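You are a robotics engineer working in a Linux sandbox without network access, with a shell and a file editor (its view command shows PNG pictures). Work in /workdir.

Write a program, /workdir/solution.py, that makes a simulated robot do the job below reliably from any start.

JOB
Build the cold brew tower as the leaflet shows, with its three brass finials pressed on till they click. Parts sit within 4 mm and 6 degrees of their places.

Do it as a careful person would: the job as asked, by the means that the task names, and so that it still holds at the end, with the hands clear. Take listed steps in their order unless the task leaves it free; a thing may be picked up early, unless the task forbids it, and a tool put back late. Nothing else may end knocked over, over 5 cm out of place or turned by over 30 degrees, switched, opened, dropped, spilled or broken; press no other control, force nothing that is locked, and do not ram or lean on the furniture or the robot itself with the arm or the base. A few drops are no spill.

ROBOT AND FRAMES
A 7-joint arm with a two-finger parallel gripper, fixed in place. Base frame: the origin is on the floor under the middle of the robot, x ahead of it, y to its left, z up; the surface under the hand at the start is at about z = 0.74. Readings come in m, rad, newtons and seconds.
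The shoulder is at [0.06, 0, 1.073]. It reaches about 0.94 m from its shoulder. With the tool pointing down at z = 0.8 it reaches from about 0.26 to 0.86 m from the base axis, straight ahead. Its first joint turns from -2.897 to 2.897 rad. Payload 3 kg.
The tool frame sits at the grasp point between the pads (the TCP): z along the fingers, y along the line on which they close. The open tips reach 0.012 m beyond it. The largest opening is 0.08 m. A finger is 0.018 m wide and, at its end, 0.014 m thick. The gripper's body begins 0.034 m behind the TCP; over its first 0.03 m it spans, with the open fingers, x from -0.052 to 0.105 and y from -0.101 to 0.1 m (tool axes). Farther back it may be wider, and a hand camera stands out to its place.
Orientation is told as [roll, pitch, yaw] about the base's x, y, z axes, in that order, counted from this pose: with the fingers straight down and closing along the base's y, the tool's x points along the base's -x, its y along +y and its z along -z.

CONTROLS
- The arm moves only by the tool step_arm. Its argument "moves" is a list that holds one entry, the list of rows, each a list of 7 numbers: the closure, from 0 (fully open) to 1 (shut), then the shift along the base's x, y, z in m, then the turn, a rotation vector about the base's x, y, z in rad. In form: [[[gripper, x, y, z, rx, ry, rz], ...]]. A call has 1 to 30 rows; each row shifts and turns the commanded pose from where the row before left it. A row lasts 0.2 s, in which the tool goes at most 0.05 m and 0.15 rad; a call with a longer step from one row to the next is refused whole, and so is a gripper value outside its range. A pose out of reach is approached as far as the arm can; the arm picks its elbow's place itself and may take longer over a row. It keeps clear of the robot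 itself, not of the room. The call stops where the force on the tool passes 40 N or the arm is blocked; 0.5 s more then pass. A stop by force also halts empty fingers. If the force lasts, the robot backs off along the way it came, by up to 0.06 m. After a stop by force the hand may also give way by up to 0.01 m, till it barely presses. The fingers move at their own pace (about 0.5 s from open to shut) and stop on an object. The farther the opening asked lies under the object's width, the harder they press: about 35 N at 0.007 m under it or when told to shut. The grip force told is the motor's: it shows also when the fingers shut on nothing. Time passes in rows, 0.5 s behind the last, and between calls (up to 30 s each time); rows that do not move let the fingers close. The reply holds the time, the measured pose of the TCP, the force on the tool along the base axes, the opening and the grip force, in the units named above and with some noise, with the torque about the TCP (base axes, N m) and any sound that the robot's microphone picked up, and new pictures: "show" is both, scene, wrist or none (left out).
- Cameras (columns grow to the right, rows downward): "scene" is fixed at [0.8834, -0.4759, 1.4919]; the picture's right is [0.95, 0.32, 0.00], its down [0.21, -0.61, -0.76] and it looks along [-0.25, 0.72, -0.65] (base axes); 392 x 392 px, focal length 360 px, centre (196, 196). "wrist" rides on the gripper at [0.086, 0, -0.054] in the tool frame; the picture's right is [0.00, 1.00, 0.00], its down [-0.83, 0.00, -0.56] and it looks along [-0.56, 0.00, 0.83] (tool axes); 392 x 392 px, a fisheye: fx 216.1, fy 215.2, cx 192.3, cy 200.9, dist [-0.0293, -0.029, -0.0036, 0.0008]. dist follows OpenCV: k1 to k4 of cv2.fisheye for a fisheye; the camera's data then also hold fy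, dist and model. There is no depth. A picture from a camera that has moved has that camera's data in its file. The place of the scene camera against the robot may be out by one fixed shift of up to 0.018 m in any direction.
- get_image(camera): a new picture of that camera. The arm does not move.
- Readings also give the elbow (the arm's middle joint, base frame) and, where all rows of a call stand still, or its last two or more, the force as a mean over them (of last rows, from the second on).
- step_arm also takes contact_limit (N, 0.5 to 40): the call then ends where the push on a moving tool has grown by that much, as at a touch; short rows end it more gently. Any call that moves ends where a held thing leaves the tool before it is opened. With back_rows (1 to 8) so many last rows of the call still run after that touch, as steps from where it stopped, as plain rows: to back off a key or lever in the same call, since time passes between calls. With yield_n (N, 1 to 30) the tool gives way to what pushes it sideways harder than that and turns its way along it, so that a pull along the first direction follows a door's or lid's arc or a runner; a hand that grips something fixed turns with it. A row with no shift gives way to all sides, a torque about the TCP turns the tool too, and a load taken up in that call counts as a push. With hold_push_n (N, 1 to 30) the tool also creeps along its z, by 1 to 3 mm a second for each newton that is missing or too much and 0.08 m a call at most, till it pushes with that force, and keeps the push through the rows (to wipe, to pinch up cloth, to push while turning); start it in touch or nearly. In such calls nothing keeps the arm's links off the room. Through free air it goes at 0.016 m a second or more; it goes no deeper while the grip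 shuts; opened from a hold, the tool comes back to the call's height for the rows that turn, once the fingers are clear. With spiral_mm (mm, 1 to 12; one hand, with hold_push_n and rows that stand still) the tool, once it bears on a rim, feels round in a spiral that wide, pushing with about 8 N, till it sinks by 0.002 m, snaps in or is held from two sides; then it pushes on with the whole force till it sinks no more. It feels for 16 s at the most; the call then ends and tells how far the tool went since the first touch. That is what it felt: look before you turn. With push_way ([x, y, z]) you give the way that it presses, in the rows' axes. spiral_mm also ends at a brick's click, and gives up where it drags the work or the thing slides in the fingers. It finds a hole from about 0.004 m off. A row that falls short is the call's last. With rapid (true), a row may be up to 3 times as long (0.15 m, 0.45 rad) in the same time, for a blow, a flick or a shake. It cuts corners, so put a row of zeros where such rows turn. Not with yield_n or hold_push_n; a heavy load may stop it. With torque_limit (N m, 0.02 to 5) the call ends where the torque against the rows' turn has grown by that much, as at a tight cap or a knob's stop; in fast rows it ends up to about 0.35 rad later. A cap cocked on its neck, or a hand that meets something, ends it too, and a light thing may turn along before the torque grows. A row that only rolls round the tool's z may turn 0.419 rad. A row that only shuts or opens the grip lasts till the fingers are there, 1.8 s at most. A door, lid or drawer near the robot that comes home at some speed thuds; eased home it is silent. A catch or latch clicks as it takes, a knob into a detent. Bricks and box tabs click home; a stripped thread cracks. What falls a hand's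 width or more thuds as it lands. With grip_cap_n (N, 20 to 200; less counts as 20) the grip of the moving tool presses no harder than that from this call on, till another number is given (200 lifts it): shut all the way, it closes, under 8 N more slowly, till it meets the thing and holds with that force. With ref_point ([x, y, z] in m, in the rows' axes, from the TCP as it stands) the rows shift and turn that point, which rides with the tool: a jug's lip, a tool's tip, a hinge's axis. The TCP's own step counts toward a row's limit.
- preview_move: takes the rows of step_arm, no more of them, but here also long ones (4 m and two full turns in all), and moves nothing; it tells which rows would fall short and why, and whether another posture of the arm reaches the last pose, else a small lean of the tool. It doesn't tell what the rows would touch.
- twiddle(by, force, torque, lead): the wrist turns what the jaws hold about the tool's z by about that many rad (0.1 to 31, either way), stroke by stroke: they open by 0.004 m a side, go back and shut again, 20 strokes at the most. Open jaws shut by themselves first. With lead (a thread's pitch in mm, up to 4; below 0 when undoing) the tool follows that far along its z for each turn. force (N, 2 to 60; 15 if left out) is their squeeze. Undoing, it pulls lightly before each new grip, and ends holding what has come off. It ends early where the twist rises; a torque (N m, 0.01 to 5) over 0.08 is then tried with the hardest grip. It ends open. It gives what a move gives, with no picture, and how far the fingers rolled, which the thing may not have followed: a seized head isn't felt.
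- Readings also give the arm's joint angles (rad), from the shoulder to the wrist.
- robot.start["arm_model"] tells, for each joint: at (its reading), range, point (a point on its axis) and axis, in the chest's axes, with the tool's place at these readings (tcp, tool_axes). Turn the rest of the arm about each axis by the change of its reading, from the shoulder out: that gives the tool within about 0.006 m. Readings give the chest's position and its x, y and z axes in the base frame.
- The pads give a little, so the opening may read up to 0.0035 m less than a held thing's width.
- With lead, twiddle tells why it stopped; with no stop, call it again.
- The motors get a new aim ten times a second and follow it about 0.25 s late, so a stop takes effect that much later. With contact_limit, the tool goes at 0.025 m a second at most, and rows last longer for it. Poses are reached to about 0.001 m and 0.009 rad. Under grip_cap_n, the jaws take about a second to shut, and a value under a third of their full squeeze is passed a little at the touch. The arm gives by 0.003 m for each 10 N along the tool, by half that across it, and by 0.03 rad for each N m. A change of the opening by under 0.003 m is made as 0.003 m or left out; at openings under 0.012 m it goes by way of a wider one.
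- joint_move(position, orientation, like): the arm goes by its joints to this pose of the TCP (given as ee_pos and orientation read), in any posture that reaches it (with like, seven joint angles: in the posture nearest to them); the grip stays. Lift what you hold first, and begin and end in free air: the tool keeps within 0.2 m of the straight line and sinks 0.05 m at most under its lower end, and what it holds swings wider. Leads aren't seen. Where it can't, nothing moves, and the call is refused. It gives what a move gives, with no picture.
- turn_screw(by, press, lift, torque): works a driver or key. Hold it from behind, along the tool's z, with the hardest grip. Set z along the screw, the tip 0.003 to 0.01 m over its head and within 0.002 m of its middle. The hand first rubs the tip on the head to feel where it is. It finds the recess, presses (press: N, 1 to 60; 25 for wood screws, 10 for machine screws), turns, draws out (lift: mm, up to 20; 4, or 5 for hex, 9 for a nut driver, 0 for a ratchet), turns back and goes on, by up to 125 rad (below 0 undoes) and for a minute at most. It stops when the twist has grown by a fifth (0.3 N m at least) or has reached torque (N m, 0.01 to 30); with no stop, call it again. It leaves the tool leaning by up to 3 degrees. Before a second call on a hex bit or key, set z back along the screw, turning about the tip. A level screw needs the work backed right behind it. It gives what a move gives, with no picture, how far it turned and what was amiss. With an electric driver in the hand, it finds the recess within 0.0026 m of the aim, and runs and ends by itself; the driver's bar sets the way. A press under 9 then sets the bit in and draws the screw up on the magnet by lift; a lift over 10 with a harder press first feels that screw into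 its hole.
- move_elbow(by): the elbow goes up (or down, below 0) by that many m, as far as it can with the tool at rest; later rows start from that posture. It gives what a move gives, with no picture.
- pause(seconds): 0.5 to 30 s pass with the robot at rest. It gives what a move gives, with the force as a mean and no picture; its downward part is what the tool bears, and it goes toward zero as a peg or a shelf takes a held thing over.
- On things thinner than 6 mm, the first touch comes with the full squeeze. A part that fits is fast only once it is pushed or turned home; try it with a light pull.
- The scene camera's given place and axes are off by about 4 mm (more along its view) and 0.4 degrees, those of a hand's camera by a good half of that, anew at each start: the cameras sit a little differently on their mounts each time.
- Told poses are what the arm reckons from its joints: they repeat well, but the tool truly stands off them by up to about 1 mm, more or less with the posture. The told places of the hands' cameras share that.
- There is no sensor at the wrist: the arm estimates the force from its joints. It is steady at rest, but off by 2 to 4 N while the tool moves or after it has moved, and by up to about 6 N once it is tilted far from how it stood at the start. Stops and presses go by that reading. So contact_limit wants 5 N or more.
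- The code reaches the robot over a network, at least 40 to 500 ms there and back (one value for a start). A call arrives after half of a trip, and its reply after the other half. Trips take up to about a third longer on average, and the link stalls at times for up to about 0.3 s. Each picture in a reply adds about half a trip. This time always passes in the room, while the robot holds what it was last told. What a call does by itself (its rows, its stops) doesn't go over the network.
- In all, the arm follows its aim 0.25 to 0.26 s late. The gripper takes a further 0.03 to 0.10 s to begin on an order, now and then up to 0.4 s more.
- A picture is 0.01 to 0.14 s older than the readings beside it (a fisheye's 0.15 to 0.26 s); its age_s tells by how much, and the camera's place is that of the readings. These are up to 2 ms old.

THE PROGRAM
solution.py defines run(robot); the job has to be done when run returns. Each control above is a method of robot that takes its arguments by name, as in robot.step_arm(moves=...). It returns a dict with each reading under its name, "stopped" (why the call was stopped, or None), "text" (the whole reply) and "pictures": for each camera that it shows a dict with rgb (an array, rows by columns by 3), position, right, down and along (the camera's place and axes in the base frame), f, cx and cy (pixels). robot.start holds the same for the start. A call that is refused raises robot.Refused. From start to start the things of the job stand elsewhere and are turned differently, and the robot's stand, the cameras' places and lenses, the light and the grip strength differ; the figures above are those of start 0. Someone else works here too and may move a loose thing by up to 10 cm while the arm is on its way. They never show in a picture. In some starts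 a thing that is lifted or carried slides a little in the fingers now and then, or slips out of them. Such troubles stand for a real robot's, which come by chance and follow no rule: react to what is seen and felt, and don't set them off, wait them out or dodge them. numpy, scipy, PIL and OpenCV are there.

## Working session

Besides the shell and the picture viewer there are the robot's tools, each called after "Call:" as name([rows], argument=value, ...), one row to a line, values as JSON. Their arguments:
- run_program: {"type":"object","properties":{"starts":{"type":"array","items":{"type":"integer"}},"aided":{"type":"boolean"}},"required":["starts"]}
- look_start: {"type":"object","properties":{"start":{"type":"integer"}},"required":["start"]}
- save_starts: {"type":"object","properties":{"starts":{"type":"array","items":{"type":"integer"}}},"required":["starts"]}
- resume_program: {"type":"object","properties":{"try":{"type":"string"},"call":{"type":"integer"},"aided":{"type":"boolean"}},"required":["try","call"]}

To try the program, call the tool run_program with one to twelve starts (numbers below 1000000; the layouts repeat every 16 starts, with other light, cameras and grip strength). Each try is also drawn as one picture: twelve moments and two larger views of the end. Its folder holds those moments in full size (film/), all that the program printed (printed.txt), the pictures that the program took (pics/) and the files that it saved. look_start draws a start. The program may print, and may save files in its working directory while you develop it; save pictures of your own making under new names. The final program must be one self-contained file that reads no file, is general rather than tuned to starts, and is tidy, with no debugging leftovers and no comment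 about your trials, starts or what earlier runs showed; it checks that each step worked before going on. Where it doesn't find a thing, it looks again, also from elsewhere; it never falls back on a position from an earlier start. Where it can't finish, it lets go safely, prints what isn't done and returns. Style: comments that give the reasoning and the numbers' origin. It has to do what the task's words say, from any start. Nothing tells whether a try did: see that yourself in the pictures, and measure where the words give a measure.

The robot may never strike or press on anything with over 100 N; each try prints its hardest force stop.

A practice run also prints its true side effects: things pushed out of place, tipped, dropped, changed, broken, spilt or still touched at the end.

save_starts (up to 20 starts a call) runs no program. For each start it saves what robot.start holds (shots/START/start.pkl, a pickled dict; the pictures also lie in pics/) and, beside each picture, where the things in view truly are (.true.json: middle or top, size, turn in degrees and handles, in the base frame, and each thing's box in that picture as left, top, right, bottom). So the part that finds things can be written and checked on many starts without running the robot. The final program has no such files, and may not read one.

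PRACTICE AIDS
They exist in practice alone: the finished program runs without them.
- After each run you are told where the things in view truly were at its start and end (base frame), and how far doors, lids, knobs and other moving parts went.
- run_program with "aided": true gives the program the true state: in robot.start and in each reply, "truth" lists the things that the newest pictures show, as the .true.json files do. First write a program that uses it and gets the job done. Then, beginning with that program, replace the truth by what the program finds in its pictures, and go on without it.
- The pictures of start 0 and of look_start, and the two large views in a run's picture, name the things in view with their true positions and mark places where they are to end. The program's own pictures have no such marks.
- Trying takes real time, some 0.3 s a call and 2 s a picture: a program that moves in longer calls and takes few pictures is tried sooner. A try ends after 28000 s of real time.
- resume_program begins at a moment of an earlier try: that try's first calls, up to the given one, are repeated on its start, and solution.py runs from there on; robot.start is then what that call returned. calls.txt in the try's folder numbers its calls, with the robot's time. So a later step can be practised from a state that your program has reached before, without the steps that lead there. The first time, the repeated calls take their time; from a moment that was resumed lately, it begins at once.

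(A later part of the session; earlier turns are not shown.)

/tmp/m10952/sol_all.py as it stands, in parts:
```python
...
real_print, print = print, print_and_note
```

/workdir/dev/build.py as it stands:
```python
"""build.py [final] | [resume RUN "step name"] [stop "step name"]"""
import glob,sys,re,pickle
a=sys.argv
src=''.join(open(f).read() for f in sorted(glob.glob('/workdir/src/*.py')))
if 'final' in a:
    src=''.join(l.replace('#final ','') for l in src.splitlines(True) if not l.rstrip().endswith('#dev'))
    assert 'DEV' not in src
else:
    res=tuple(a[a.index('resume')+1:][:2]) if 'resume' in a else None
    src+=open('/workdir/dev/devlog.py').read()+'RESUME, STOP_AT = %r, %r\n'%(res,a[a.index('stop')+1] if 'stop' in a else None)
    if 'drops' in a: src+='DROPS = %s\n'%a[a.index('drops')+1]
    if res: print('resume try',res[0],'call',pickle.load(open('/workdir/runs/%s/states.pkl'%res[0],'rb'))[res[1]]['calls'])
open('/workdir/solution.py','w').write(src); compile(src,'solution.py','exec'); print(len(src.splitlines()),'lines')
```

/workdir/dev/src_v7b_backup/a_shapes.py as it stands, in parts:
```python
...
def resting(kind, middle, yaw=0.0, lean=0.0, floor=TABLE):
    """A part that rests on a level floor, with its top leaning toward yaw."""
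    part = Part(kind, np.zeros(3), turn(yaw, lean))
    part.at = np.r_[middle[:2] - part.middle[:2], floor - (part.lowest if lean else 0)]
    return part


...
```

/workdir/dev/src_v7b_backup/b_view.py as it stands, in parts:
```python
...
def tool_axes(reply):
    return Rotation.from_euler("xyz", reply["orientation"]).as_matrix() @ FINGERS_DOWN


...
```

```bash
cd /workdir; grep -l "does not sit flat" runs/0[23]*/notes.txt | while read f; do echo $f $(grep -c "does not sit flat" $f) $(grep "does not sit flat" $f | head -1); done; echo; for f in runs/03[2589]*/notes.txt runs/029*/notes.txt; do echo $(basename $(dirname $f)) $(grep -A30 "=== needle" $f | grep -E "down stopped|free   needle" | sed -e 's/.*row [0-9]*://' -e 's/.*free   needle//' | head -2) $(grep " rod    needle" $f | head -1| sed 's/.*sup//'); done | cut -c1-190
```

```text
runs/039_start111/notes.txt 2 PRINT needle: the needle does not sit flat

032_start70
032_start71 [0.875 0.867 0.1 ] [0.6, 0.3, 1.3] sup 0.65 d [0. 0.1 0.4] [-1. 2. -0.] 0.63 d [-0. -0. -0.] [ 2. -7. -0.]
032_start72 [-0.08 0.008 -0.201] [0.9, 0.8, 1.8] sup 0.56 d [ 0.1 -0.2 -0.9] [-1. 15. -0.] 0.61 d [ 0.1 0. -0. ] [-3. 7. 0.]
032_start73 [ 0.081 -0.135 -0.133] [-0.1, 0.9, 2.0] sup 0.58 d [-0.1 -0.1 0.9] [-2. -6. 0.] 0.65 d [-0. -0. -0.] [ 2. -4. 0.]
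032_start74 [ 0.211 0.195 -0.1 ] [0.4, -1.5, 0.0] sup 0.61 d [ 0. -0.2 1.1] [ 2. -12. 0.] 0.64 d [-0. 0. -0.] [-8. -5. 0.]
032_start75 [ 0.616 -0.044 -0.102] [-1.1, 1.1, 0.8] sup 0.59 d [-0. -0.2 0.8] [ 0. -8. 0.] 0.59 d [-0. 0.1 -0. ] [-2. -5. 0.]
032_start76 [-0.003 0.43 0.206] [-0.2, -0.6, 2.2] sup 0.64 d [-0. -0.1 0.3] [-2. -2. -0.] 0.57 d [ 0. -0.1 0. ] [-3. 3. 0.]
032_start77 [ 0.366 -0.311 -0.095] [-3.3, -2.1, 1.2] sup 0.69 d [0. 0.4 0.6] [4. 1. 0.] 0.68 d [0. 0.1 0. ] [ 4. 5. -0.]
032_start78 [-0.672 0.11 0.201] [0.5, 1.6, 1.1] sup 0.67 d [ 0.1 -0.5 0. ] [-4. 6. -0.] 0.71 d [ 0. 0.1 -0. ] [-0. 1. 0.]
032_start79 [ 0.329 0.37 -0.101] [-1.1, 0.1, -0.2] sup 0.63 d [0. 0.1 1.1] [ 1. -5. 0.] 0.64 d [ 0. -0.3 0. ] [-4. 2. -0.]
032_start80 [ 0.36 0.007 -0.001] [-1.8, -0.9, 2.7] sup 0.60 d [-0. 0.2 -0.1] [ 0. 4. -0.] 0.64 d [-0. -0. -0.] [ 1. -10. 0.]
032_start81 [ 0.282 -0.029 -0.096] [1.7, -0.7, 2.2] sup 0.63 d [-0. -0.1 0.8] [-2. -8. -0.] 0.65 d [-0. -0.1 -0. ] [ 0. -4. 0.]
035_start82 [ 0.064 0.62 -0.1 ] [1.0, -0.3, 0.3] sup 0.56 d [0. 0. 0.2] [-3. -2. -0.] 0.66 d [ 0.1 0. -0. ] [-0. 10. 0.]
035_start83 [-0.01 -0.207 -0.002] [-1.6, -1.7, 2.5] sup 0.60 d [ 0.1 0. -0.9] [ 0. 20. 0.] 0.64 d [0. 0. 0.] [ 3. 6. -0.]
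035_start84 [-0.395 0.161 -0.302] [-0.1, 0.0, 1.3] sup 0.65 d [-0. -0. 0.5] [ 2. 3. -0.] 0.68 d [-0. 0. -0.] [ -2. -10. 0.]
035_start85 [0.07 0.447 0.103] [0.5, 0.3, 1.0] sup 0.66 d [ 0. -0.4 0.6] [-5. 3. -0.] 0.55 d [ 0. -0.1 0. ] [-3. 5. 0.]
035_start86 [0.523 0.485 0.302] [-0.4, -0.6, -0.1] sup 0.64 d [ 0. -0.2 -0.3] [-1. 6. -0.] 0.58 d [ 0. -0. 0.] [-5. 2. 0.]
035_start87 [ 0.511 -0.181 -0.101] [-0.8, 0.5, 1.1] sup 0.60 d [-0. 0. 0.6] [ 2. -1. -0.] 0.60 d [ 0. -0.1 0. ] [-4. 5. 0.]
035_start88 [ 0.314 0.444 -0.198] [0.9, -0.7, 0.7] sup 0.58 d [-0. -0.1 0.9] [-1. -3. -0.] 0.54 d [ 0. -0.1 -0. ] [6. 0. 0.]
035_start89
035_start90 [-0.002 0.263 0.1 ] [0.2, 0.9, 2.4] sup 0.65 d [-0. -0. 0.6] [ 0. -5. -0.] 0.66 d [0. 0. 0.] [ 1. -0. -0.]
035_start91 [ 0.104 -0.125 0.001] [0.7, 0.1, -0.2] sup 0.51 d [-0.1 -0.4 0.5] [-7. -4. -0.] 0.54 d [-0. 0.1 -0. ] [ 0. -9. -0.]
035_start92 [0.511 0.143 0.299] [0.8, 0.3, 3.1] sup 0.64 d [-0. 0.2 0.5] [-1. -8. 0.] 0.66 d [-0. -0.1 -0. ] [-0. -2. -0.]
035_start93 [ 0.062 0.645 -0.294] [0.5, -0.5, 1.9] sup 0.68 d [-0. -0.1 0.3] [ 1. -0. -0.] 0.64 d [-0. 0.1 -0. ] [-1. -6. 0.]
038_start100 [-0.151 0.226 0.103] [0.1, 0.4, 1.3] sup 0.68 d [ 0. 0.2 -0.2] [ 2. 14. -0.] 0.69 d [ 0. -0.2 0. ] [-3. 4. -0.]
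038_start101 [ 0.183 0.183 -0.1 ] [-0.5, 0.4, -1.4] sup 0.63 d [-0. -0.4 -0.2] [-2. 6. -0.] 0.67 d [ 0. 0.1 -0. ] [-2. 4. -0.]
038_start102 [-0.134 0.245 0.101] [0.8, 0.0, 1.0] sup 0.60 d [-0. -0.2 1.2] [-0. -8. 0.] 0.64 d [ 0. -0.2 -0. ] [2. 2. 0.]
038_start103 [0.402 0.069 0.007] [2.0, -3.9, 1.7] sup 0.66 d [ 0.1 0.1 -0.2] [ 2. 6. -0.] 0.65 d [-0. 0.1 -0. ] [-2. 1. 0.]
038_start104 [ 0.154 0.134 -0.201] [1.5, 0.2, 2.0] sup 0.56 d [-0. 0.1 1.2] [ 1. -3. -0.] 0.56 d [ 0. -0.2 -0. ] [ 1. 6. -0.]
038_start105 [0.201 0.611 0.101] [0.8, 1.4, 1.6] sup 0.62 d [-0. -0.1 0.2] [ 1. -8. -0.] 0.63 d [-0. -0.1 0. ] [-1. -4. 0.]
038_start94 [ 0.293 0.12 -0.302] [-0.6, -0.5, -0.8] sup 0.65 d [-0.1 -0.2 -0. ] [-1. 3. -0.] 0.64 d [ 0. -0.2 0. ] [-3. 8. -0.]
038_start95 [ 0.312 -0.001 -0.598] [0.6, 2.3, 1.7] sup 0.58 d [ 0. -0.2 0.3] [-4. 4. 0.] 0.65 d [ 0. 0. -0.] [-1. 2. 0.]
038_start96 [-0.041 0.022 0. ] [-0.5, 2.5, 0.6] sup 0.63 d [-0. -0.2 0.3] [ 0. -0. 0.] 0.64 d [ 0. 0. -0.] [-1. 0. -0.]
038_start97 [0.569 0.219 0.202] [0.5, 1.6, -1.6] sup 0.65 d [-0.1 0.1 0.1] [-1. -1. 0.] 0.63 d [-0. -0.1 0. ] [-3. -6. 0.]
038_start98 [ 0.335 0.143 -0.201] [-1.7, -1.2, 1.9] sup 0.61 d [ 0. -0.1 0.2] [1. 8. 0.] 0.62 d [ 0. -0. 0.] [-3. 2. 0.]
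038_start99 [ 0.086 -0.101 0.1 ] [0.4, 1.3, 2.0] sup 0.56 d [ 0.1 0.1 -0.9] [-0. 11. -0.] 0.63 d [ 0. -0. -0.] [2. 3. 0.]
039_start106 [-0.013 0.247 0.101] [-0.9, -0.6, 1.7] sup 0.73 d [0.1 0. 1.5] [-25. 40. -0.] 0.63 d [ 0.1 -0.3 0. ] [-9. 11. 0.]
039_start107 [-0.402 0.341 -0.201] [-1.8, 0.6, 3.7] sup 0.59 d [ 0. -0.3 0. ] [-1. 7. 0.] 0.63 d [ 0. -0.1 0. ] [-5. 4. -0.]
039_start108 [-0.513 0.019 0.099] [0.9, 0.4, 0.3] sup 0.60 d [ 0. -0.2 1.4] [ 0. -11. -0.] 0.68 d [ 0. -0.1 0. ] [-4. -3. 0.]
039_start109 [-0.044 0.319 0.008] [2.2, 0.6, 1.8] sup 0.67 d [-0.1 0.2 0.4] [ 3. 1. -0.] 0.67 d [ 0. -0. 0.] [-2. -1. 0.]
039_start110
039_start111 [-0.387 0.151 0.1 ] [-1.4, -2.2, 0.3] sup 0.73 d [0.1 0.1 2.4] [-20. 103. 0.] 0.64 d [ 0. 0. -0.] [-2. 1. -0.]
039_start112 [-0.568 0.23 0.102] [-1.9, 1.4, 0.8] sup 0.61 d [-0.1 -0.3 2.3] [ -2. -21. 0.] 0.62 d [-0. -0.1 0. ] [-5. -6. 0.]
039_start113 [-0.033 0.352 -0. ] [1.7, 0.7, 0.1] sup 0.62 d [-0. 0.2 -0.8] [-2. 4. 0.] 0.63 d [ 0. -0.2 -0. ] [-0. 0. -0.]
039_start114 [0.174 0.392 0.2 ] [-0.8, 0.0, -2.4] sup 0.57 d [-0.1 -0. 0.3] [ 1. -5. -0.] 0.57 d [-0. 0. -0.] [-0. -3. 0.]
039_start115 [ 0.765 0.155 -0.195] [1.2, 0.9, 0.4] sup 0.62 d [ 0. -0.4 -0.7] [-2. 5. 0.] 0.62 d [ 0. -0. 0.] [-5. 2. -0.]
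039_start116 [0.291 0.124 0.405] [-0.1, 1.4, -0.9] sup 0.59 d [-0. 0.3 0. ] [-2. 6. -0.] 0.64 d [ 0. -0.1 0. ] [-1. 3. -0.]
039_start117 [ 0.04 -0.266 -0.099] [1.0, -1.9, 0.1] sup 0.65 d [-0. -0.5 0.5] [-3. -2. -0.] 0.18 d [-0. -0. -0.] [ 4. -3. -0.]
029_start48 [ 0.715 0.324 -0.185] [0.3, 1.7, 0.3] sup 0.55 d [-0. 0.1 0.2] [ 1. -19. 0.] 0.63 d [ 0. -0.1 0. ] [-2. -2. 0.]
029_start49 [-0.038 0.414 0.501] [0.9, -0.4, -0.9] sup 0.64 d [-0. -0.4 -0.1] [-4. 2. 0.] 0.69 d [ 0. -0.3 0. ] [-3. 2. -0.]
029_start50 [-0.204 0.143 -0.198] [0.7, 1.3, 1.0] sup 0.55 d [ 0.1 0.2 -0.6] [6. 9. 0.] 0.62 d [ 0. 0.1 -0. ] [-2. 6. 0.]
029_start51 [-0.575 -0.289 -0.094] [-1.4, -0.3, 1.8] sup 0.51 d [ 0. 0. -1.3] [ 3. 16. -0.] 0.50 d [ 0. -0.1 -0. ] [ 1. 5. -0.]
029_start52 [-0.67 0.108 -0.199] [-1.0, -2.0, 1.1] sup 0.60 d [-0.1 0.1 0.1] [ 2. 1. -0.] 0.66 d [ 0. 0.1 -0. ] [-3. 2. 0.]
029_start53 [ 0.351 -0.164 -0.203] [0.0, -0.9, 0.5] sup 0.65 d [ 0.1 0. -1.7] [-0. 15. 0.] 0.15 d [-0. 0. -0.] [-2. -0. 0.]
029_start54 [-0.129 -0.648 -0.097] [2.1, -0.7, 1.4] sup 0.61 d [-0. 0. -0.6] [ 0. 15. 0.] 0.69 d [ 0. -0.1 -0. ] [0. 6. 0.]
029_start55 [-0.316 -0.163 0.106] [1.6, 0.5, 0.3] sup 0.66 d [ 0. 0. -1.2] [ 1. 13. -0.] 0.62 d [ 0. -0. -0.] [-4. 8. 0.]
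029_start56 [ 0.171 0.604 -0.003] [0.2, 0.2, -0.4] sup 0.58 d [-0. -0. -0.2] [ 3. -6. 0.] 0.55 d [ 0. -0. -0.] [-2. 7. 0.]
029_start57 [-0.739 -0.235 0.003] [-2.1, -0.9, 2.1] sup 0.55 d [0.1 0.3 0.1] [ 2. -4. 0.] 0.61 d [ 0. -0.1 0. ] [-0. -1. 0.]
029_start58 [ 0.033 -0.044 2.261] [1.1, 1.3, 3.0] sup 0.59 d [ 0.1 0. -0.5] [ 0. 2. -0.] 0.67 d [ 0. 0. -0.] [-2. 4. 0.]
029_start59
```

```bash
cd /workdir; python3 -c "
import pickle
for r in ('035_start89','039_start110'):
    s=pickle.load(open('runs/%s/states.pkl'%r,'rb')); print(r,[(k,v['calls']) for k,v in s.items() if k!='room'][-5:])
"; ls runs | tail -30 | tr '\n' ' '; head -12 runs/037*/notes.txt | cut -c1-160; grep -A40 "=== needle" runs/039_start110/notes.txt | cut -c1-170; tail -15 runs/039_start110/calls.txt | cut -c1-150
```

```text
035_start89 [('beech post 3', 372), ('upper shelf', 394), ('finial 1', 429), ('finial 2', 480), ('finial 3', 507)]
039_start110 [('finial 1', 375), ('finial 2', 398), ('finial 3', 426), ('water glass', 449), ('needle', 470)]
035_start90 035_start91 035_start92 035_start93 036_start89 037_start89 038_start100 038_start101 038_start102 038_start103 038_start104 038_start105 038_start94 038_start95 038_start96 038_start97 038_start98 038_start99 039_start106 039_start107 039_start108 039_start109 039_start110 039_start111 039_start112 039_start113 039_start114 039_start115 039_start116 039_start117     0 === finial 3 (call 507)
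PRINT finial 3: no room for a grip on the finial
    0   !! shove finial [0.562 0.176 0.75 ] [0.541 0.212 0.756] [0.597 0.115 0.756] -0.0226 0
 1214   rated 17/0.63(0.602 0.091 0.750 y-1.26 l1.57) 14/0.58(0.603 0.091 0.750 y-1.14 l1.57) 12/0.54(0.603 0.092 0.750 y-1.05 l1.57) 10/0.00(0.606 0.099 0.750 
 1214 again finial [0.602 0.091 0.75 ] lean 1.57 sup 0.63
 1220   rated 43/0.71(0.602 0.091 0.750 y-1.19 l1.57) 40/0.69(0.602 0.091 0.750 y-1.18 l1.57) 40/0.69(0.602 0.091 0.750 y-1.17 l1.57) 40/0.69(0.602 0.091 0.750 
 1220 again close finial [0.602 0.091 0.75 ] lean 1.57 yaw -1.19 sup 0.71
 1220   locate finial        sup 0.66 d [-0.1  0.1  0. ] [0. 0. 6.]
 1220   locate finial        sup 0.74 d [-0.1 -0.1  0. ] [-0.  0.  8.]
 1220 plan finial r 0.55 twist -1.35 pitch -0.73 lower 0.00
 1230   locate finial        sup 0.53 d [-0.1 -0.7 -0.1] [ 0. -0. -7.]
 1232   locate finial        sup 0.56 d [ 0.4  0.7 -0. ] [-0. -0. -5.]
 1045 === needle (call 470)
 1045 plan needle r 0.73 twist 0.00 pitch 0.00 lower 0.00
 1051   locate needle        sup 0.78 d [ 1.2  0.4 -0. ] [0. 0. 0.]
 1053   locate needle        sup 0.64 d [-0.2 -0.5 -0.1] [0. 0. 0.]
 1057 gripped needle 0.0094 40.0 servo 0.3
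 1057   ref    needle        sup 0.64 d [0.5 0.4 0.3] [0. 0. 0.]
 1066   !! stopped in row 16: the held thing left the tool; the commanded pose is now the measured one {'heard': 'thud'} [ 0.62  0.12  0.3   1.6  -0.04  1.42  0.07]
PRINT needle: the needle slipped out of the fingers
 1072   rated 50/0.85(0.498 0.488 0.745 y-2.50 l1.57) 49/0.87(0.497 0.488 0.745 y0.65 l1.57) 38/0.70(0.498 0.489 0.756 y0.63 l1.80) 32/0.63(0.485 0.478 0.793 y-0.00 l0.00
 1072 again needle [0.498 0.488 0.745] lean 1.57 sup 0.85
 1078 elbow 0.0297 0.0006 [-0.008 -0.025  0.009  0.003 -0.002  0.001  0.003] [ 0.2   -0.429  0.1  ] None
 1086   rated 53/0.67(0.499 0.489 0.745 y0.67 l1.57) 48/0.63(0.501 0.490 0.744 y-2.48 l1.54) 48/0.63(0.500 0.490 0.745 y-2.49 l1.57) 46/0.62(0.500 0.490 0.745 y-2.49 l1.5
 1086 again close needle [0.499 0.489 0.745] lean 1.57 yaw 0.67 sup 0.67
 1086   locate needle        sup 0.46 d [ 0.5 -0.3 -0. ] [-0.  0. -7.]
 1086   locate needle        sup 0.51 d [-0.1 -0.1 -0.1] [-0.  0.  2.]
PRINT needle: no room for a grip on the needle
PRINT needle: no room for a grip on the needle
PRINT needle: no room for a grip on the needle
PRINT needle: no room for a grip on the needle
PRINT needle: no room for a grip on the needle
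 1116   locate base          sup 0.47 d [-0.3 -1.2  0.8] [0. 0. 6.]
PRINT Not done: the needle is not in place; still to be placed: needle, blue lid
474 1055.9 s step_arm
475 1057.3 s step_arm
476 1060.2 s step_arm
477 1062.6 s step_arm
478 1066.5 s step_arm
479 1067.7 s step_arm
480 1069.1 s step_arm
481 1071.9 s step_arm
482 1077.7 s step_arm
483 1079.1 s joint_move
484 1080.5 s step_arm
485 1082.6 s step_arm
486 1085.6 s step_arm
487 1115.0 s step_arm
488 1116.4 s step_arm
```

```bash
cd /workdir; cat src/g_bench.py src/e_arm.py
```

```text
# --------------------------------------------------------------------------
# Moving about the table and keeping track of what stands on it.
# --------------------------------------------------------------------------

FOUND = 0.55    # map score from which the base is believed
SURE = 0.42     # share of its outline that a part must show to count as found anew


class Bench:
    def __init__(self, robot):
        self.arm = Arm(robot)
        self.start = robot.start
        self.mount = np.zeros(7)
        self.room = None
        self.parts = []       # all that stands on the table or in the tower
        self.tower = {}       # name -> part, for what is built
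        self.held = None      # the part in the hand, in tool axes
        self.haunts = []      # where it comes from and where it is to go
        self.missing = []     # parts that are yet to be found again, each with guesses
        self.way_out = None   # height to rise to before the hand may go sideways
        self.parked = []      # loose parts that have been moved to a better spot
        self.changed = True   # loose parts have moved since the last planning

    def besides(self, *parts):
        """All that could hide the given parts."""
        return without(self.parts, *parts) + ([self.held_part()] if self.held else [])

    def balls(self):
        return hand_balls(max(self.arm.opening, FULL_OPENING * (1 - self.arm.closure)), self.held)

    def held_part(self):
        return in_room(self.held, self.arm.tcp, self.arm.axes)

    def attempt(self, poses, **options):
        """A move that may be stopped; returns why.  Losing the part is trouble."""
        why = self.arm.move(poses, **options)
        if why and "left the tool" in why:
            # The jaws tell for sure: a sliding post may yet be caught by its pin.
            # With no part held, this is a late word of a loss that they have shown.
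            why = self.arm.move(rest=3) or why if self.held else self.arm.move(poses, **options)
        if self.held and self.arm.opening < 0.004:    # the thinnest stem is 0.008
            part, self.held = self.held_part(), None
            under = [top for x, y, r, _, top in cylinders_of(self.parts) if apart(part.at, (x, y)) < r and top < part.at[2] + 0.005]
            self.missing.append((resting(part.kind, part.middle, part.yaw, floor=max(under, default=TABLE)), self.haunts))
            self.arm.jaws(part.shape.width + 0.01)
            raise Trouble(f"the {part.kind} slipped out of the fingers")
        return why

    def go(self, poses, **options):
        why = self.attempt(poses, **options)
        if why:
            raise Trouble(why)

    def rise(self, pose):
        """Straight up to the pose's height.  After a push, the first try only
        takes the load off, as the commanded pose lies deep."""
        for _ in range(3):
            if self.arm.tcp[2] < pose.tcp[2] - 0.002:
                self.go([replace(pose, tcp=self.arm.pose.at_height(pose.tcp[2]).tcp)], step=0.006)

    def follow(self, path, **options):
        """Go along a path through free air, and 5 cm back if something is there."""
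        start = self.arm.pose
        why = self.attempt(path, **options)
        if why:
            path = [start] + path
            reached = np.argmin([np.linalg.norm(pose.tcp - self.arm.tcp) + 0.1 * abs(wrap(pose.yaw - self.arm.pose.yaw))
                                 for pose in path])
            self.attempt(path[max(reached - 2, 0):max(reached, 1)][::-1], step=0.01)
            if "force" in why or "blocked" in why:
                self.room.caution += 0.01
            self.arm.straighten()
            raise Trouble(why)

    def travel(self, goal, **options):
        """Go to a free pose round whatever is in the way."""
        if self.way_out:
            self.rise(self.arm.pose.at_height(self.way_out))
            self.way_out = None
        up, across, down = self.room.route(self.arm.pose, goal, self.balls(), cylinders_of(self.parts))
        # A repeated pose makes a still row, which keeps the arm from cutting the corner.
        path = up + up[-1:] + across + across[-1:]
        if len(across) > 4:
            self.follow(path)
            self.arm.straighten()
            path = []
        self.follow(path + down + [goal], **options)

    def view(self):
        return View(self.arm.reply, "wrist", self.mount)

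    def look(self, pose=None):
        """A wrist picture; it is up to 0.26 s old, so the arm rests first."""
        if pose is None:
            self.go([], rest=1, show="wrist")
        else:
            self.travel(pose, rest=2, show="wrist")
        return self.view()

    def outlook(self, pose, target, lowest, overhead=False):
        """A free pose like the given one, but higher, that has the target in view;
        None if there is none.  Overhead puts the camera as nearly over it as may
        be: from there, an error in height does not turn into one in position."""
        balls, cylinders = self.balls(), cylinders_of(self.parts)
        options = [(share, lift) for share in (1, 0.7, 0.4, 0)[0 if overhead else 3:] for lift in np.arange(0, 0.3, 0.015)]
        for share, lift in sorted(options, key=lambda option: option[1] - 0.12 * option[0]):
            found = pose.at_height(lowest + lift).moved(share * (target - pose.camera) * [1, 1, 0]).within_reach()
            if found.possible() and found.sees(target) and self.room.clearance(found, balls, cylinders) > 0.01:
                return found
        return None

    # ---- the survey ----

    def scan(self, stops):
        """Pictures from 0.25 over the table, which is above all loose parts."""
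        views = []
        for r, azimuth, twist in stops:
            pose = facing(heading(azimuth) * r + [*SHOULDER[:2], TABLE + 0.25], twist)
            self.go(sweep(self.arm.pose, pose), rest=2, show="wrist")
            views.append(self.view())
        self.arm.straighten()
        return views

    def survey(self):
        """Find the base, calibrate the camera on it and map everything else."""
        views = [View(self.start, camera, self.mount) for camera in ("scene", "wrist")]
        base, score = TableMap(views, SHOULDER, 0.9).find("base", [])
        if score < FOUND:
            views = self.scan((0.55, azimuth, 0) for azimuth in np.arange(1.8, -1.9, -0.6))
            base, score = TableMap(views, SHOULDER, 0.9).find("base", [])
        if score < FOUND:
            raise Trouble("the base is nowhere to be seen")
        fan = polar(base.at)[1] + np.linspace(0.75, -0.75, 5)
        views = self.scan([(0.42, azimuth, 0) for azimuth in fan] + [(0.66, azimuth, 0) for azimuth in fan[::-1]]
                          + [(0.70, azimuth, np.pi) for azimuth in fan])

        base, _ = TableMap(views, base.at, 0.2).find("base", [])
        middle = base.point([[0, 0, 0.026]])
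        near = [view for view in views if apart(view.eye, base.at) < 0.27 and view.shows(view.project(middle))[0]]
        self.mount, base, support = calibrate(near, self.base_in(near, base, []), [], self.mount, 1.0)
        DEV.note("calibrated", self.mount * 1e3, base.at, base.yaw, support)  #dev
        if support < SEEN:
            raise Trouble("the base's outline does not fit the pictures")
        for view in views:
            view.remount(self.mount)
        self.tower["base"] = base = replace(base, built=True)
        self.map_table(views, base)

    @staticmethod
    def base_in(views, base, others):
        """The base's exact place, from a rough one, and the turn at which three
        spots on the pitch circle are darker than the wood round them."""
        nearest = nearest_views(views, base)[0]
        found, _ = measure([nearest], base, others, (0.01, 0.01, 0.01, 0, 0, 0),
                           [(0, span(0.012, 0.002)), (1, span(0.012, 0.002)), (2, span(0.008, 0.004))])
        red = np.log(nearest.rgb[..., 0] + 6)
        spots = cv2.GaussianBlur(red, (0, 0), 1.5) - cv2.GaussianBlur(red, (0, 0), 5)
        yaws = span(np.pi / 3, 0.01)
        holes = found.point(heading(yaws[:, None] + THIRDS) * PITCH + 0.026 * UP)
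        return resting("base", found.at, found.yaw + yaws[sample(spots, nearest.project(holes)).sum(1).argmin()])

    def refine_mount(self):
        """Views of the base from four sides and two heights pin the camera's
        mount down at working distance."""
        base = self.tower["base"]
        for _ in range(3):
            views = []
            for twist, height in ((np.pi, 0.2), (np.pi, 0.09), (np.pi / 2, 0.09), (0, 0.09), (-np.pi / 2, 0.09), (0, 0.2)):
                pose = facing(base.at, twist)
                if pose := self.outlook(pose.moved(0.05 * heading(pose.yaw)), base.middle, TABLE + height):
                    views.append(self.look(pose))
                    if not self.is_there(base, views[-1], 0.004):
                        break
            else:
                self.mount, found, support = calibrate(views, base, self.besides(base), self.mount, 0.5)
                DEV.note("calibrated", self.mount * 1e3, found.at, found.yaw, support)  #dev
                base.at, base.axes = found.at, found.axes
                return
        raise Trouble("the base did not stay where it was seen")

    def map_table(self, views, base):
        table = TableMap(views, base.at, 0.6)
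        leaflet, score = table.find("leaflet", [])
        self.room = Room(table, leaflet if score > 0.4 else None)
        rack, _ = table.find("rack", [base])
        self.parts = [base, rack, *self.rack_contents(rack, views)]
        # The hole farthest from the rack is filled first, so no post has to be lifted over another.
        base.axes = turn(max(base.yaw + THIRDS, key=lambda yaw: heading(yaw) @ (base.at - rack.at)))
        for kind in LOOSE_KINDS:
            part, score = table.find(kind, self.parts)
            DEV.note("found", kind, part.at, round(score, 2))  #dev
            if score < 0.8:    # its colour leaves a doubt, so its outline decides
                part, score = max((fit_standing(nearest_views(views, place)[:3], place, self.parts, 0.008)
                                   for place, _ in table.places(kind, self.parts, 5)), key=lambda fit: fit[1])
                DEV.note("  !! outline", kind, part.at, round(score, 2))  #dev
            if score < SEEN:    # the search then spreads out from the base
                self.missing.append((resting(kind, base.at), []))
            else:
                self.parts.append(resting(kind, part.at, part.yaw))

    def rack_contents(self, rack, views):
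        """The rack's outline fits either way round; its posts tell which."""
        views = nearest_views(views, rack)[:4]
        found, _ = measure(views, rack, [], (0.005, 0.005, 0, 0, 0, 0.05),
                           [(0, span(0.008, 0.002)), (1, span(0.008, 0.002)), (5, span(0.08, 0.02))])
        rack.at, rack.axes = found.at, found.axes
        best = (-1, [])
        for flip in (1, -1):
            posts = [Part(kind, rack.point(np.multiply(spot, (flip, flip, 1))), np.eye(3), racked=True)
                     for kind, spot in RACK_PLACES]
            support = np.mean([measure(views, post, [rack], (0.001, 0.001, 0, 0, 0, 0))[1] for post in posts])
            DEV.note("rack", flip, support)  #dev
            best = max(best, (support, posts), key=lambda b: b[0])
        return best[1]

    # ---- keeping track ----

    @staticmethod
    def locate(part, view, others):
        """The part as a close view shows it, and the share of its outline that was found."""
        turns = part.kind in PERIODS or part.lying
        search = [(0, span(0.007, 0.001)), (1, span(0.007, 0.001))] + [(5, span(0.06, 0.03))] * int(turns)
        found, support = measure([view], part, others, (0.004, 0.004, 0.0006, 0, 0, 0.05 * turns), search, pivot=part.middle)
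        DEV.fit("locate", view, part, found, support, others)  #dev
        return replace(found, at=np.r_[found.at[:2], part.at[2]]), support

    def is_there(self, part, view, within, adopt=False):
        """Whether the part is within so much of its believed place.  If not, or if
        told to, it takes the place where it is seen; if it is gone, it is sought."""
        before = part.middle
        found, support = self.locate(part, view, self.besides(part))
        if support < SEEN:
            self.find_again(part)
        elif adopt or apart(before, found.middle) > within:
            part.at, part.axes = found.at, found.axes
        return np.linalg.norm(before - part.middle) < within

    def neighbours_there(self, part, view):
        """Make sure that the loose parts round this one are still where they were,
        as the hand is about to pass close by them."""
        return all(self.is_there(other, view, 0.006) for other in without(self.parts, part)
                   if other.kind in LOOSE_KINDS and not other.built and apart(other.at, part.at) < 0.2
                   and in_sight(view, other, self.besides(other)) > 0.45)

    def search_stops(self, middle):
        """The middle, then rings round it: someone moves a thing by up to 0.1, and
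        a fallen post may roll on to the table's end."""
        stops = np.array([middle + r * heading(angle) for r, count in ((0, 1), (0.1, 3), (0.27, 6), (0.5, 10))
                          for angle in np.arange(count) * 2 * np.pi / count]) * [1, 1, 0] + TABLE * UP
        reach = np.hypot(*(stops - SHOULDER)[:, :2].T)
        return stops[(self.room.from_edge(stops) > -0.05) & (reach > 0.34) & (reach < 1.0)]

    def search(self, part, others, guesses):
        """Look down on one stop after another, from over the tallest loose part,
        until something fits the part's outline and still does from close by."""
        views, doubted = [], []
        for stop in self.search_stops(part.middle):
            if not (pose := self.outlook(facing(stop, 0.0), stop, TABLE + max(part.shape.height + 0.06, 0.21))):
                continue
            views.append(self.look(pose))
            found, support = recognise(views[-3:], part, others, self.room, stop, 0.22, guesses)
            DEV.note("again", part.kind, found.middle, "lean %.2f sup %.2f" % (found.lean, support))  #dev
            if support < SEEN or any(apart(found.middle, place) < 0.01 for place in doubted):
                continue
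            # Its height shows between a view from aside, across a rod, and one from overhead.
            pose = facing(found.middle, wrap(found.yaw + np.pi / 2 - polar(found.middle)[1], np.pi) * found.lying)
            lowest = max(found.cylinders()[:, 4].max() + 0.03, TABLE + 0.1)
            poses = [self.outlook(pose.moved(-0.04 * heading(pose.yaw)), found.middle, lowest),
                     self.outlook(pose, found.middle, lowest, overhead=True)]
            views += [self.look(pose) for pose in poses if pose]
            doubted.append(found.middle)
            found, support = recognise(views[-2:], part, others, self.room, found.middle, 0.1, [found])
            DEV.note("again close", part.kind, found.middle, "lean %.2f yaw %.2f sup %.2f" % (found.lean, found.yaw, support))  #dev
            if support >= SURE and max(self.locate(found, view, others)[1] for view in views[-2:]) >= SEEN:
                return self.base_in(views, found, others) if part.kind == "base" else found
        raise Trouble(f"the {part.kind} is nowhere to be seen")

    def find_again(self, part, guesses=()):
        """Find a part that has fallen or has been moved.  The tower moves as a whole,
        and so does the rack with what stands in it."""
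        group = list(self.tower.values()) if part.built else [part]
        if part.racked:
            group = loose("rack", self.parts) + [other for other in self.parts if other.racked]
        before = as_one(group) if part.built or part.racked else replace(part)
        found = self.search(before, without(self.parts, *group), [before, *guesses])
        if part.built or part.racked:
            carry_along(group, before, found)
        else:
            part.at, part.axes, part.racked = found.at, found.axes, found.racked
        if part not in self.parts:
            self.parts.append(part)
        if np.linalg.norm(before.middle - found.middle) > 0.01 or found.lying:
            self.changed, self.parked = True, []


def carry_along(group, before, after):
    """Move the parts of a group over the table as one of them has moved."""
    rotation, origin, goal = turn(after.yaw - before.yaw), before.at, np.r_[after.at[:2], before.at[2]]
    for member in group:
        member.at, member.axes = goal + rotation @ (member.at - origin), rotation @ member.axes

# --------------------------------------------------------------------------
# The arm.
# --------------------------------------------------------------------------

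FULL_OPENING = 0.08
TOUCH = 6.0    # N; the force reading wanders by up to 4 N while the arm moves


class Arm:
    """Turns poses into rows.  Rows count from the commanded pose, so that is
    kept here; after a stop it is wherever the tool has come to rest."""

    def __init__(self, robot):
        self.robot = robot
        self.closure = float(np.clip(1 - robot.start["opening"] / FULL_OPENING, 0, 1))
        self.clicks = self.crashes = 0
        self.adopt(robot.start)

    def adopt(self, reply):
        self.reply = reply
        self.aim_tcp, self.aim_axes = self.tcp, self.axes

    @property
    def tcp(self):
        return np.array(self.reply["ee_pos"], float)

    @property
    def axes(self):
        return tool_axes(self.reply)

    @property
    def opening(self):
        return self.reply["opening"]

    @property
    def pose(self):
        """The commanded pose."""
        yaw, roll, pitch = Rotation.from_matrix(self.aim_axes @ FINGERS_DOWN).as_euler("ZXY")
        return Pose(self.aim_tcp, yaw, pitch, roll * (abs(roll) > 0.03))    # less is only the arm's give

    def rows_to(self, pose, step):
        shift = pose.tcp - self.aim_tcp
        rotation = Rotation.from_matrix(pose.axes @ self.aim_axes.T).as_rotvec()
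        count = int(np.ceil(max(np.linalg.norm(shift) / step, np.linalg.norm(rotation) / 0.12, 1)))
        self.aim_tcp, self.aim_axes = pose.tcp, pose.axes
        return [[self.closure, *shift / count, *rotation / count]] * count

    def move(self, poses=(), step=0.03, rest=0, show=None, **guard):
        """Go through the poses, then stand for rest rows.  Returns why the move
        was stopped, or None."""
        rows = [row for pose in poses for row in self.rows_to(pose, step)] + [[self.closure] + [0] * 6] * rest
        while rows:
            batch, rows = np.array(rows[:30], float).tolist(), rows[30:]
            extra = {"show": show} if show and not rows else {}
            try:
                self.reply = self.robot.step_arm(moves=[batch], **extra, **guard)
            except self.robot.Refused as refusal:
                self.adopt(self.reply)
                return f"refused: {refusal}"
            DEV.call(self, batch, guard)  #dev
            self.clicks += any(sound in str(self.reply.get("heard")) for sound in ("click", "snap"))
            self.crashes += "crash" in str(self.reply.get("heard"))
            why = self.reply["stopped"] or next((key for key in self.reply if key.startswith("out of reach")), None)
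            if why:
                self.adopt(self.reply)
                return why
        # Free poses are reached to 1 mm and 0.009 rad; more means that a push has shifted the count.
        if np.linalg.norm(self.tcp - self.aim_tcp) > 0.0013 or np.linalg.norm(self.axes - self.aim_axes) > 0.018:
            self.adopt(self.reply)
        return None

    def jaws(self, opening, **options):
        self.closure = float(np.clip(1 - opening / FULL_OPENING, 0, 1))
        return self.move(rest=3, **options)

    def straighten(self):
        """The elbow drifts aside as the hand goes round, which costs reach and
        swings the forearm.  Bring it back to its highest; the tool keeps its pose."""
        pose, angles = self.pose, np.array(self.reply["joint angles"])
        wrist, elbow = pose.links[:2]
        if np.linalg.norm(self.reply["elbow"] - elbow) < 0.025 or not pose.possible():
            return
        angles[[0, 2, 4, 5, 6]] = polar(wrist)[1], 0.0, *pose.wrist_angles
        before = np.linalg.norm(self.reply["elbow"] - elbow)  #dev
        orientation = Rotation.from_matrix(pose.axes @ FINGERS_DOWN).as_euler("xyz")
        try:
            self.adopt(self.robot.joint_move(position=pose.tcp.tolist(), orientation=orientation.tolist(), like=angles.tolist()))
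        except self.robot.Refused:
            self.adopt(self.robot.move_elbow(by=0.15))
            DEV.note("  !! joint_move refused")  #dev
        DEV.note("elbow", before, np.linalg.norm(self.reply["elbow"] - elbow), np.array(self.reply["joint angles"]) - angles, (self.tcp - pose.tcp) * 1e3, self.reply["stopped"])  #dev
```

```bash
cd /workdir/dev; cat > t47.py <<'EOF'
from ld import *
import pickle
d='/workdir/runs/039_start110'
s=pickle.load(open(d+'/states.pkl','rb')); mount,log=pickle.load(open(d+'/log.pkl','rb'))
calls=[e for e in log if e[0]=='call']
r=[c[1] for c in calls if abs(c[1]['clock']-1085.6)<.6][-1]; print(r['clock'],r['ee_pos'],r['opening'])
st=dict(s['needle']); n=resting('needle',np.array([.499,.489,0]),.67,np.pi/2)
st['parts']=[(('needle',n.at,n.axes,False,False) if p[0]=='needle' else p) for p in st['parts']]
st['calls']=486; st['arm']=(1-r['opening']/.08,np.array(r['ee_pos']),tool_axes(r)); s['fallen']=st
pickle.dump(s,open(d+'/states.pkl','wb'))
EOF
python3 t47.py; cd ..; python3 dev/build.py resume 039_start110 fallen
```

```text
1085.6 [0.446, 0.5574, 0.8406] 0.0202
resume try 039_start110 call 486
2418 lines
```

Call:
resume_program(try="039_start110", call=486)

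```text
start 110: the program ran to its end; ended at 1405 s after 113 calls; force stops 0; side effects: none; picture: runs/040_start110/film.png
truly, at the start (base frame, m): round tower base middle [0.485, 0.369, 0.753], turned -46.0 degrees; long walnut post middle [0.41, 0.713, 0.829], turned -57.0 degrees; short beech post middle [0.381, 0.665, 0.825], turned -57.0 degrees; long walnut post middle [0.437, 0.671, 0.829], turned -57.0 degrees; short beech post middle [0.408, 0.623, 0.825], turned -57.0 degrees; long walnut post middle [0.464, 0.628, 0.829], turned -57.0 degrees; short beech post middle [0.435, 0.58, 0.825], turned -57.0 degrees; three-armed shelf middle [0.32, 0.513, 0.746], turned -134.0 degrees; three-armed shelf middle [0.195, 0.732, 0.746], turned 39.0 degrees; cork coaster middle [0.493, 0.148, 0.748], turned 60.0 degrees; straight glass carafe middle [0.576, 0.219, 0.776], turned 113.0 degrees; white drip lid middle [0.677, -0.048, 0.748], turned 84.0 degrees; short grounds glass middle [0.733, 0.426, 0.768], turned 154.0 degrees; stemmed steel filter middle [0.66, 0.078, 0.78], turned 11.0 degrees; red shower lid middle [0.773, 0.206, 0.748], turned 164.0 degrees; tall water glass middle [0.628, 0.47, 0.777], turned 140.0 degrees
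truly, at the end (base frame, m): round tower base middle [0.485, 0.369, 0.753], turned -46.0 degrees; long walnut post middle [0.42, 0.387, 0.831], turned -75.0 degrees; short beech post middle [0.502, 0.303, 0.959], turned -98.0 degrees; long walnut post middle [0.501, 0.303, 0.831], turned -111.0 degrees; short beech post middle [0.421, 0.387, 0.959], turned -72.0 degrees; long walnut post middle [0.534, 0.416, 0.831], turned -74.0 degrees; short beech post middle [0.534, 0.416, 0.959], turned -94.0 degrees; three-armed shelf middle [0.498, 0.381, 0.892], turned -46.0 degrees; three-armed shelf middle [0.498, 0.381, 1.004], turned -46.0 degrees; cork coaster middle [0.485, 0.37, 0.77], turned 86.0 degrees; straight glass carafe middle [0.486, 0.37, 0.81], turned 146.0 degrees; short grounds glass middle [0.485, 0.37, 0.906], turned 143.0 degrees; stemmed steel filter middle [0.486, 0.37, 0.923], turned 45.0 degrees; red shower lid middle [0.485, 0.37, 0.936], turned -152.0 degrees; tall water glass middle [0.485, 0.368, 1.027], turned 142.0 degrees; brass valve needle middle [0.484, 0.368, 1.047], turned 10.0 degrees
needle: no room for a grip on the needle
    0   !! shove needle [0.499 0.489 0.745] [0.549 0.5   0.758] [0.492 0.533 0.758] 1.1845 0.5
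 1129   !! shove needle [0.457 0.512 0.745] [0.402 0.481 0.758] [0.443 0.505 0.758] 0.3794 0.5
 1168   !! shove needle [0.471 0.516 0.745] [0.416 0.485 0.759] [0.463 0.512 0.759] 1.1605 0.5
 1210   !! shove needle [0.484 0.521 0.745] [0.429 0.491 0.758] [0.475 0.518 0.758] 1.1612 0.5
 1385 SLID blue lid hand [-0.252  0.443  4.06 ] [-2, -2, 60, 58]
The tower is built.
built 21 clicks 0
```

```bash
cd /workdir; cut -c1-170 runs/040_start110/notes.txt | head -90
```

```text
    0 === needle (call 486)
PRINT needle: no room for a grip on the needle
    0   !! shove needle [0.499 0.489 0.745] [0.549 0.5   0.758] [0.492 0.533 0.758] 1.1845 0.5
 1119   rated 42/0.72(0.430 0.475 0.793 y-0.00 l0.00) 34/0.65(0.456 0.511 0.745 y0.83 l1.57) 33/0.64(0.456 0.511 0.745 y0.83 l1.57) 30/0.61(0.458 0.513 0.745 y-2.31 l1.57
 1119 again needle [0.43  0.475 0.793] lean 0.00 sup 0.72
 1129   rated 91/0.77(0.457 0.512 0.745 y0.89 l1.57) 88/0.73(0.458 0.514 0.745 y-2.28 l1.57) 77/0.68(0.458 0.514 0.746 y-2.28 l1.55) 73/0.69(0.453 0.509 0.756 y0.85 l1.79
 1129 again close needle [0.457 0.512 0.745] lean 1.57 yaw 0.89 sup 0.77
 1129   locate needle        sup 0.61 d [-1.4 -0.4 -0. ] [ -0.   0. -18.]
 1129   locate needle        sup 0.53 d [-0.  0.  0.] [-0. -0.  1.]
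 1129   !! shove needle [0.457 0.512 0.745] [0.402 0.481 0.758] [0.443 0.505 0.758] 0.3794 0.5
 1156   rated 53/0.83(0.439 0.476 0.793 y-0.00 l0.00) 39/0.69(0.470 0.516 0.745 y-2.21 l1.57) 35/0.66(0.470 0.515 0.745 y0.93 l1.57) 33/0.64(0.443 0.481 0.793 y-0.00 l0.0
 1156 again needle [0.439 0.476 0.793] lean 0.00 sup 0.83
 1168   rated 92/0.76(0.471 0.516 0.745 y-2.17 l1.57) 90/0.75(0.471 0.516 0.749 y-2.17 l1.51) 90/0.77(0.471 0.515 0.745 y0.97 l1.57) 87/0.73(0.471 0.516 0.747 y-2.17 l1.5
 1168 again close needle [0.471 0.516 0.745] lean 1.57 yaw -2.17 sup 0.76
 1168   locate needle        sup 0.53 d [-0.2  2.  -0. ] [-0. -0. 26.]
 1168   locate needle        sup 0.60 d [ 0.  -0.1  0.1] [-0.  0. -1.]
 1168   !! shove needle [0.471 0.516 0.745] [0.416 0.485 0.759] [0.463 0.512 0.759] 1.1605 0.5
 1199   rated 53/0.83(0.454 0.482 0.793 y-0.00 l0.00) 43/0.73(0.469 0.503 0.792 y-0.00 l0.00) 42/0.73(0.458 0.487 0.793 y-0.00 l0.00) 31/0.61(0.485 0.522 0.745 y-2.23 l1.
 1199 again needle [0.454 0.482 0.793] lean 0.00 sup 0.83
 1210   rated 111/0.85(0.484 0.521 0.745 y-2.17 l1.57) 110/0.86(0.484 0.521 0.745 y0.98 l1.57) 106/0.85(0.484 0.521 0.748 y0.97 l1.65) 105/0.84(0.484 0.521 0.746 y0.97 l1
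 1210 again close needle [0.484 0.521 0.745] lean 1.57 yaw -2.17 sup 0.85
 1210   locate needle        sup 0.69 d [ 0.2 -0.  -0. ] [-0. -0. -5.]
 1210   locate needle        sup 0.61 d [-0.1 -0.  -0. ] [ 0. -0.  1.]
 1210   !! shove needle [0.484 0.521 0.745] [0.429 0.491 0.758] [0.475 0.518 0.758] 1.1612 0.5
 1242   rated 41/0.72(0.468 0.485 0.792 y-0.00 l0.00) 33/0.63(0.496 0.525 0.745 y-2.15 l1.57) 32/0.63(0.495 0.523 0.745 y0.99 l1.57) 30/0.61(0.492 0.515 0.793 y-0.00 l0.0
 1242 again needle [0.468 0.485 0.792] lean 0.00 sup 0.72
 1253   rated 108/0.83(0.497 0.525 0.745 y-2.13 l1.57) 106/0.84(0.496 0.523 0.745 y1.02 l1.57) 100/0.79(0.497 0.525 0.746 y-2.13 l1.54) 97/0.80(0.496 0.523 0.745 y1.02 l1
 1253 again close needle [0.497 0.525 0.745] lean 1.57 yaw -2.13 sup 0.83
 1253   locate needle        sup 0.48 d [-0.6 -0.7 -0. ] [ -0.   0. -13.]
 1253   locate needle        sup 0.66 d [ 0.  0. -0.] [-0. -0. -0.]
 1253 === park needle [0.303 0.489 0.745] 1.5708
 1253 plan needle r 0.74 twist 0.14 pitch 1.83 lower 0.03
 1259   locate needle        sup 0.60 d [ 0.7  1.1 -0. ] [-0.  0.  2.]
 1262   locate needle        sup 0.73 d [-0.  -0.8  0. ] [  0.  -0. -11.]
 1265 gripped needle 0.0086 39.7 servo 0.2
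 1265   ref    needle        sup 0.40 d [-0.2  0.6  0.3] [ 0. -1.  0.]
 1283   hand   needle        sup 0.00 d [-0.  -0.3  0. ] [0. 0. 0.] pts [20, 20, 18, 14, 10]
 1285 miss [-0.25   0.393  2.724]
 1287 down stopped in row 6:  [-0.05   0.593  0.124] [-0.1, 0.6, -0.3]
 1288   touch  needle        sup 0.00 d [-0.  -0.6  0. ] [0. 0. 0.] pts [16, 16, 13, 10, 5]
 1292   placed needle        sup 0.48 d [0.3 0.6 0.1] [ 0. -0.  0.]
 1292   free   needle        sup 0.48 d [0.5 0.6 0.4] [ 16. -64.  -0.]
 1292 plan needle r 0.49 twist -0.00 pitch -0.73 lower 0.00
 1304 elbow 0.054 0.0024 [-0.01  -0.08   0.016  0.011 -0.009  0.004  0.009] [0.  0.1 0.2] None
 1308   locate needle        sup 0.64 d [1.  3.1 0. ] [-0. -0.  3.]
 1309   locate needle        sup 0.62 d [-0.2 -0.5  0. ] [ 0.  0. -2.]
 1312 gripped needle 0.009 40.0 servo 0.1
 1312   ref    needle        sup 0.55 d [-0.5  0.3  0.3] [0. 1. 0.]
 1327   hand   needle        sup 0.00 d [-0.   0.2 -0. ] [0. 0. 0.] pts [40, 40, 36, 32, 27]
 1327   hover  water glass   sup 0.54 d [-1.5 -0.5 -0.2] [0. 0. 0.]
 1330 miss [ 0.15  -0.223 72.561] servo 1.0 0.3
 1333 down  [ 0.35  -0.023 27.461] [1.2, -0.1, 0.8]
 1334   hand   needle        sup 0.00 d [-0.  0. -0.] [0. 0. 0.] pts [32, 32, 29, 24, 21]
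 1334   hover  water glass   sup 0.54 d [ 0.1 -0.1 -0.1] [0. 0. 0.]
 1341 miss [-0.224 -0.133 18.661] servo 0.4 0.6 0.5 0.6 0.3
 1344 down stopped in row 15: [0.216 0.814 0.129] [1.1, -0.1, 0.5]
 1345   touch  needle        sup 0.00 d [ 0.  -0.2 -0. ] [0. 0. 0.] pts [17, 17, 14, 10, 5]
 1350   placed needle        sup 0.49 d [-0.3 -0.1 -0.5] [ 0. -0. -0.]
 1350   free   needle        sup 0.50 d [-0.  -0.  -0.6] [ 2. -7.  0.]
 1350 === blue lid (call 573)
 1350 plan blue lid r 0.77 twist 0.00 pitch 0.00 lower 0.00
 1359   locate blue lid      sup 0.78 d [ 2.6 -1.8 -0.5] [0. 0. 0.]
 1361   locate blue lid      sup 0.70 d [-0.   0.2 -0.4] [0. 0. 0.]
 1364 gripped blue lid 0.0562 39.7 servo 0.9
 1364   ref    blue lid      sup 0.74 d [-0.2 -0.2 -0.2] [ 0. -2.  0.]
 1385   hand   blue lid      sup 0.00 d [ 0.2  0.5 -4.1] [ 0. -0.  0.] pts [-2, -2, 60, 58]
 1385 SLID blue lid hand [-0.252  0.443  4.06 ] [-2, -2, 60, 58]
 1385   hover  water glass   sup 0.45 d [1.  0.9 0.5] [0. 0. 0.]
 1385   rod    needle        sup 0.49 d [ 0.   0.3 -0. ] [-7.  7. -0.]
 1388 miss [ 0.103  0.658 44.041] servo 1.0 0.7
 1390 down  [-0.305  0.366 18.639] [-0.6, -1.3, -0.6]
 1391   hand   blue lid      sup 0.00 d [ 0.  -0.3  0. ] [0. 0. 0.] pts [-6, 58, 55, 51]
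 1391   hover  water glass   sup 0.43 d [-0.  -0.3  0.3] [0. 0. 0.]
 1394 miss [-0.221 -0.086  9.641] servo 0.6 0.2
 1396 down stopped in row 10: [-0.221 -0.486  0.741] [0.1, -1.5, 1.6]
 1397   touch  blue lid      sup 0.00 d [-0.   0.1 -0. ] [0. 0. 0.] pts [-7, 54, 52, 47]
 1401   placed blue lid      sup 0.75 d [ 0.4  0.3 -0.7] [ 0.  0. -0.]
 1401   free   blue lid      sup 0.76 d [ 0.6  0.3 -1. ] [ 5. -3. -0.]
 1405   locate base          sup 0.48 d [-0.2 -0.2  0.1] [-0. -0.  8.]
PRINT The tower is built.
```

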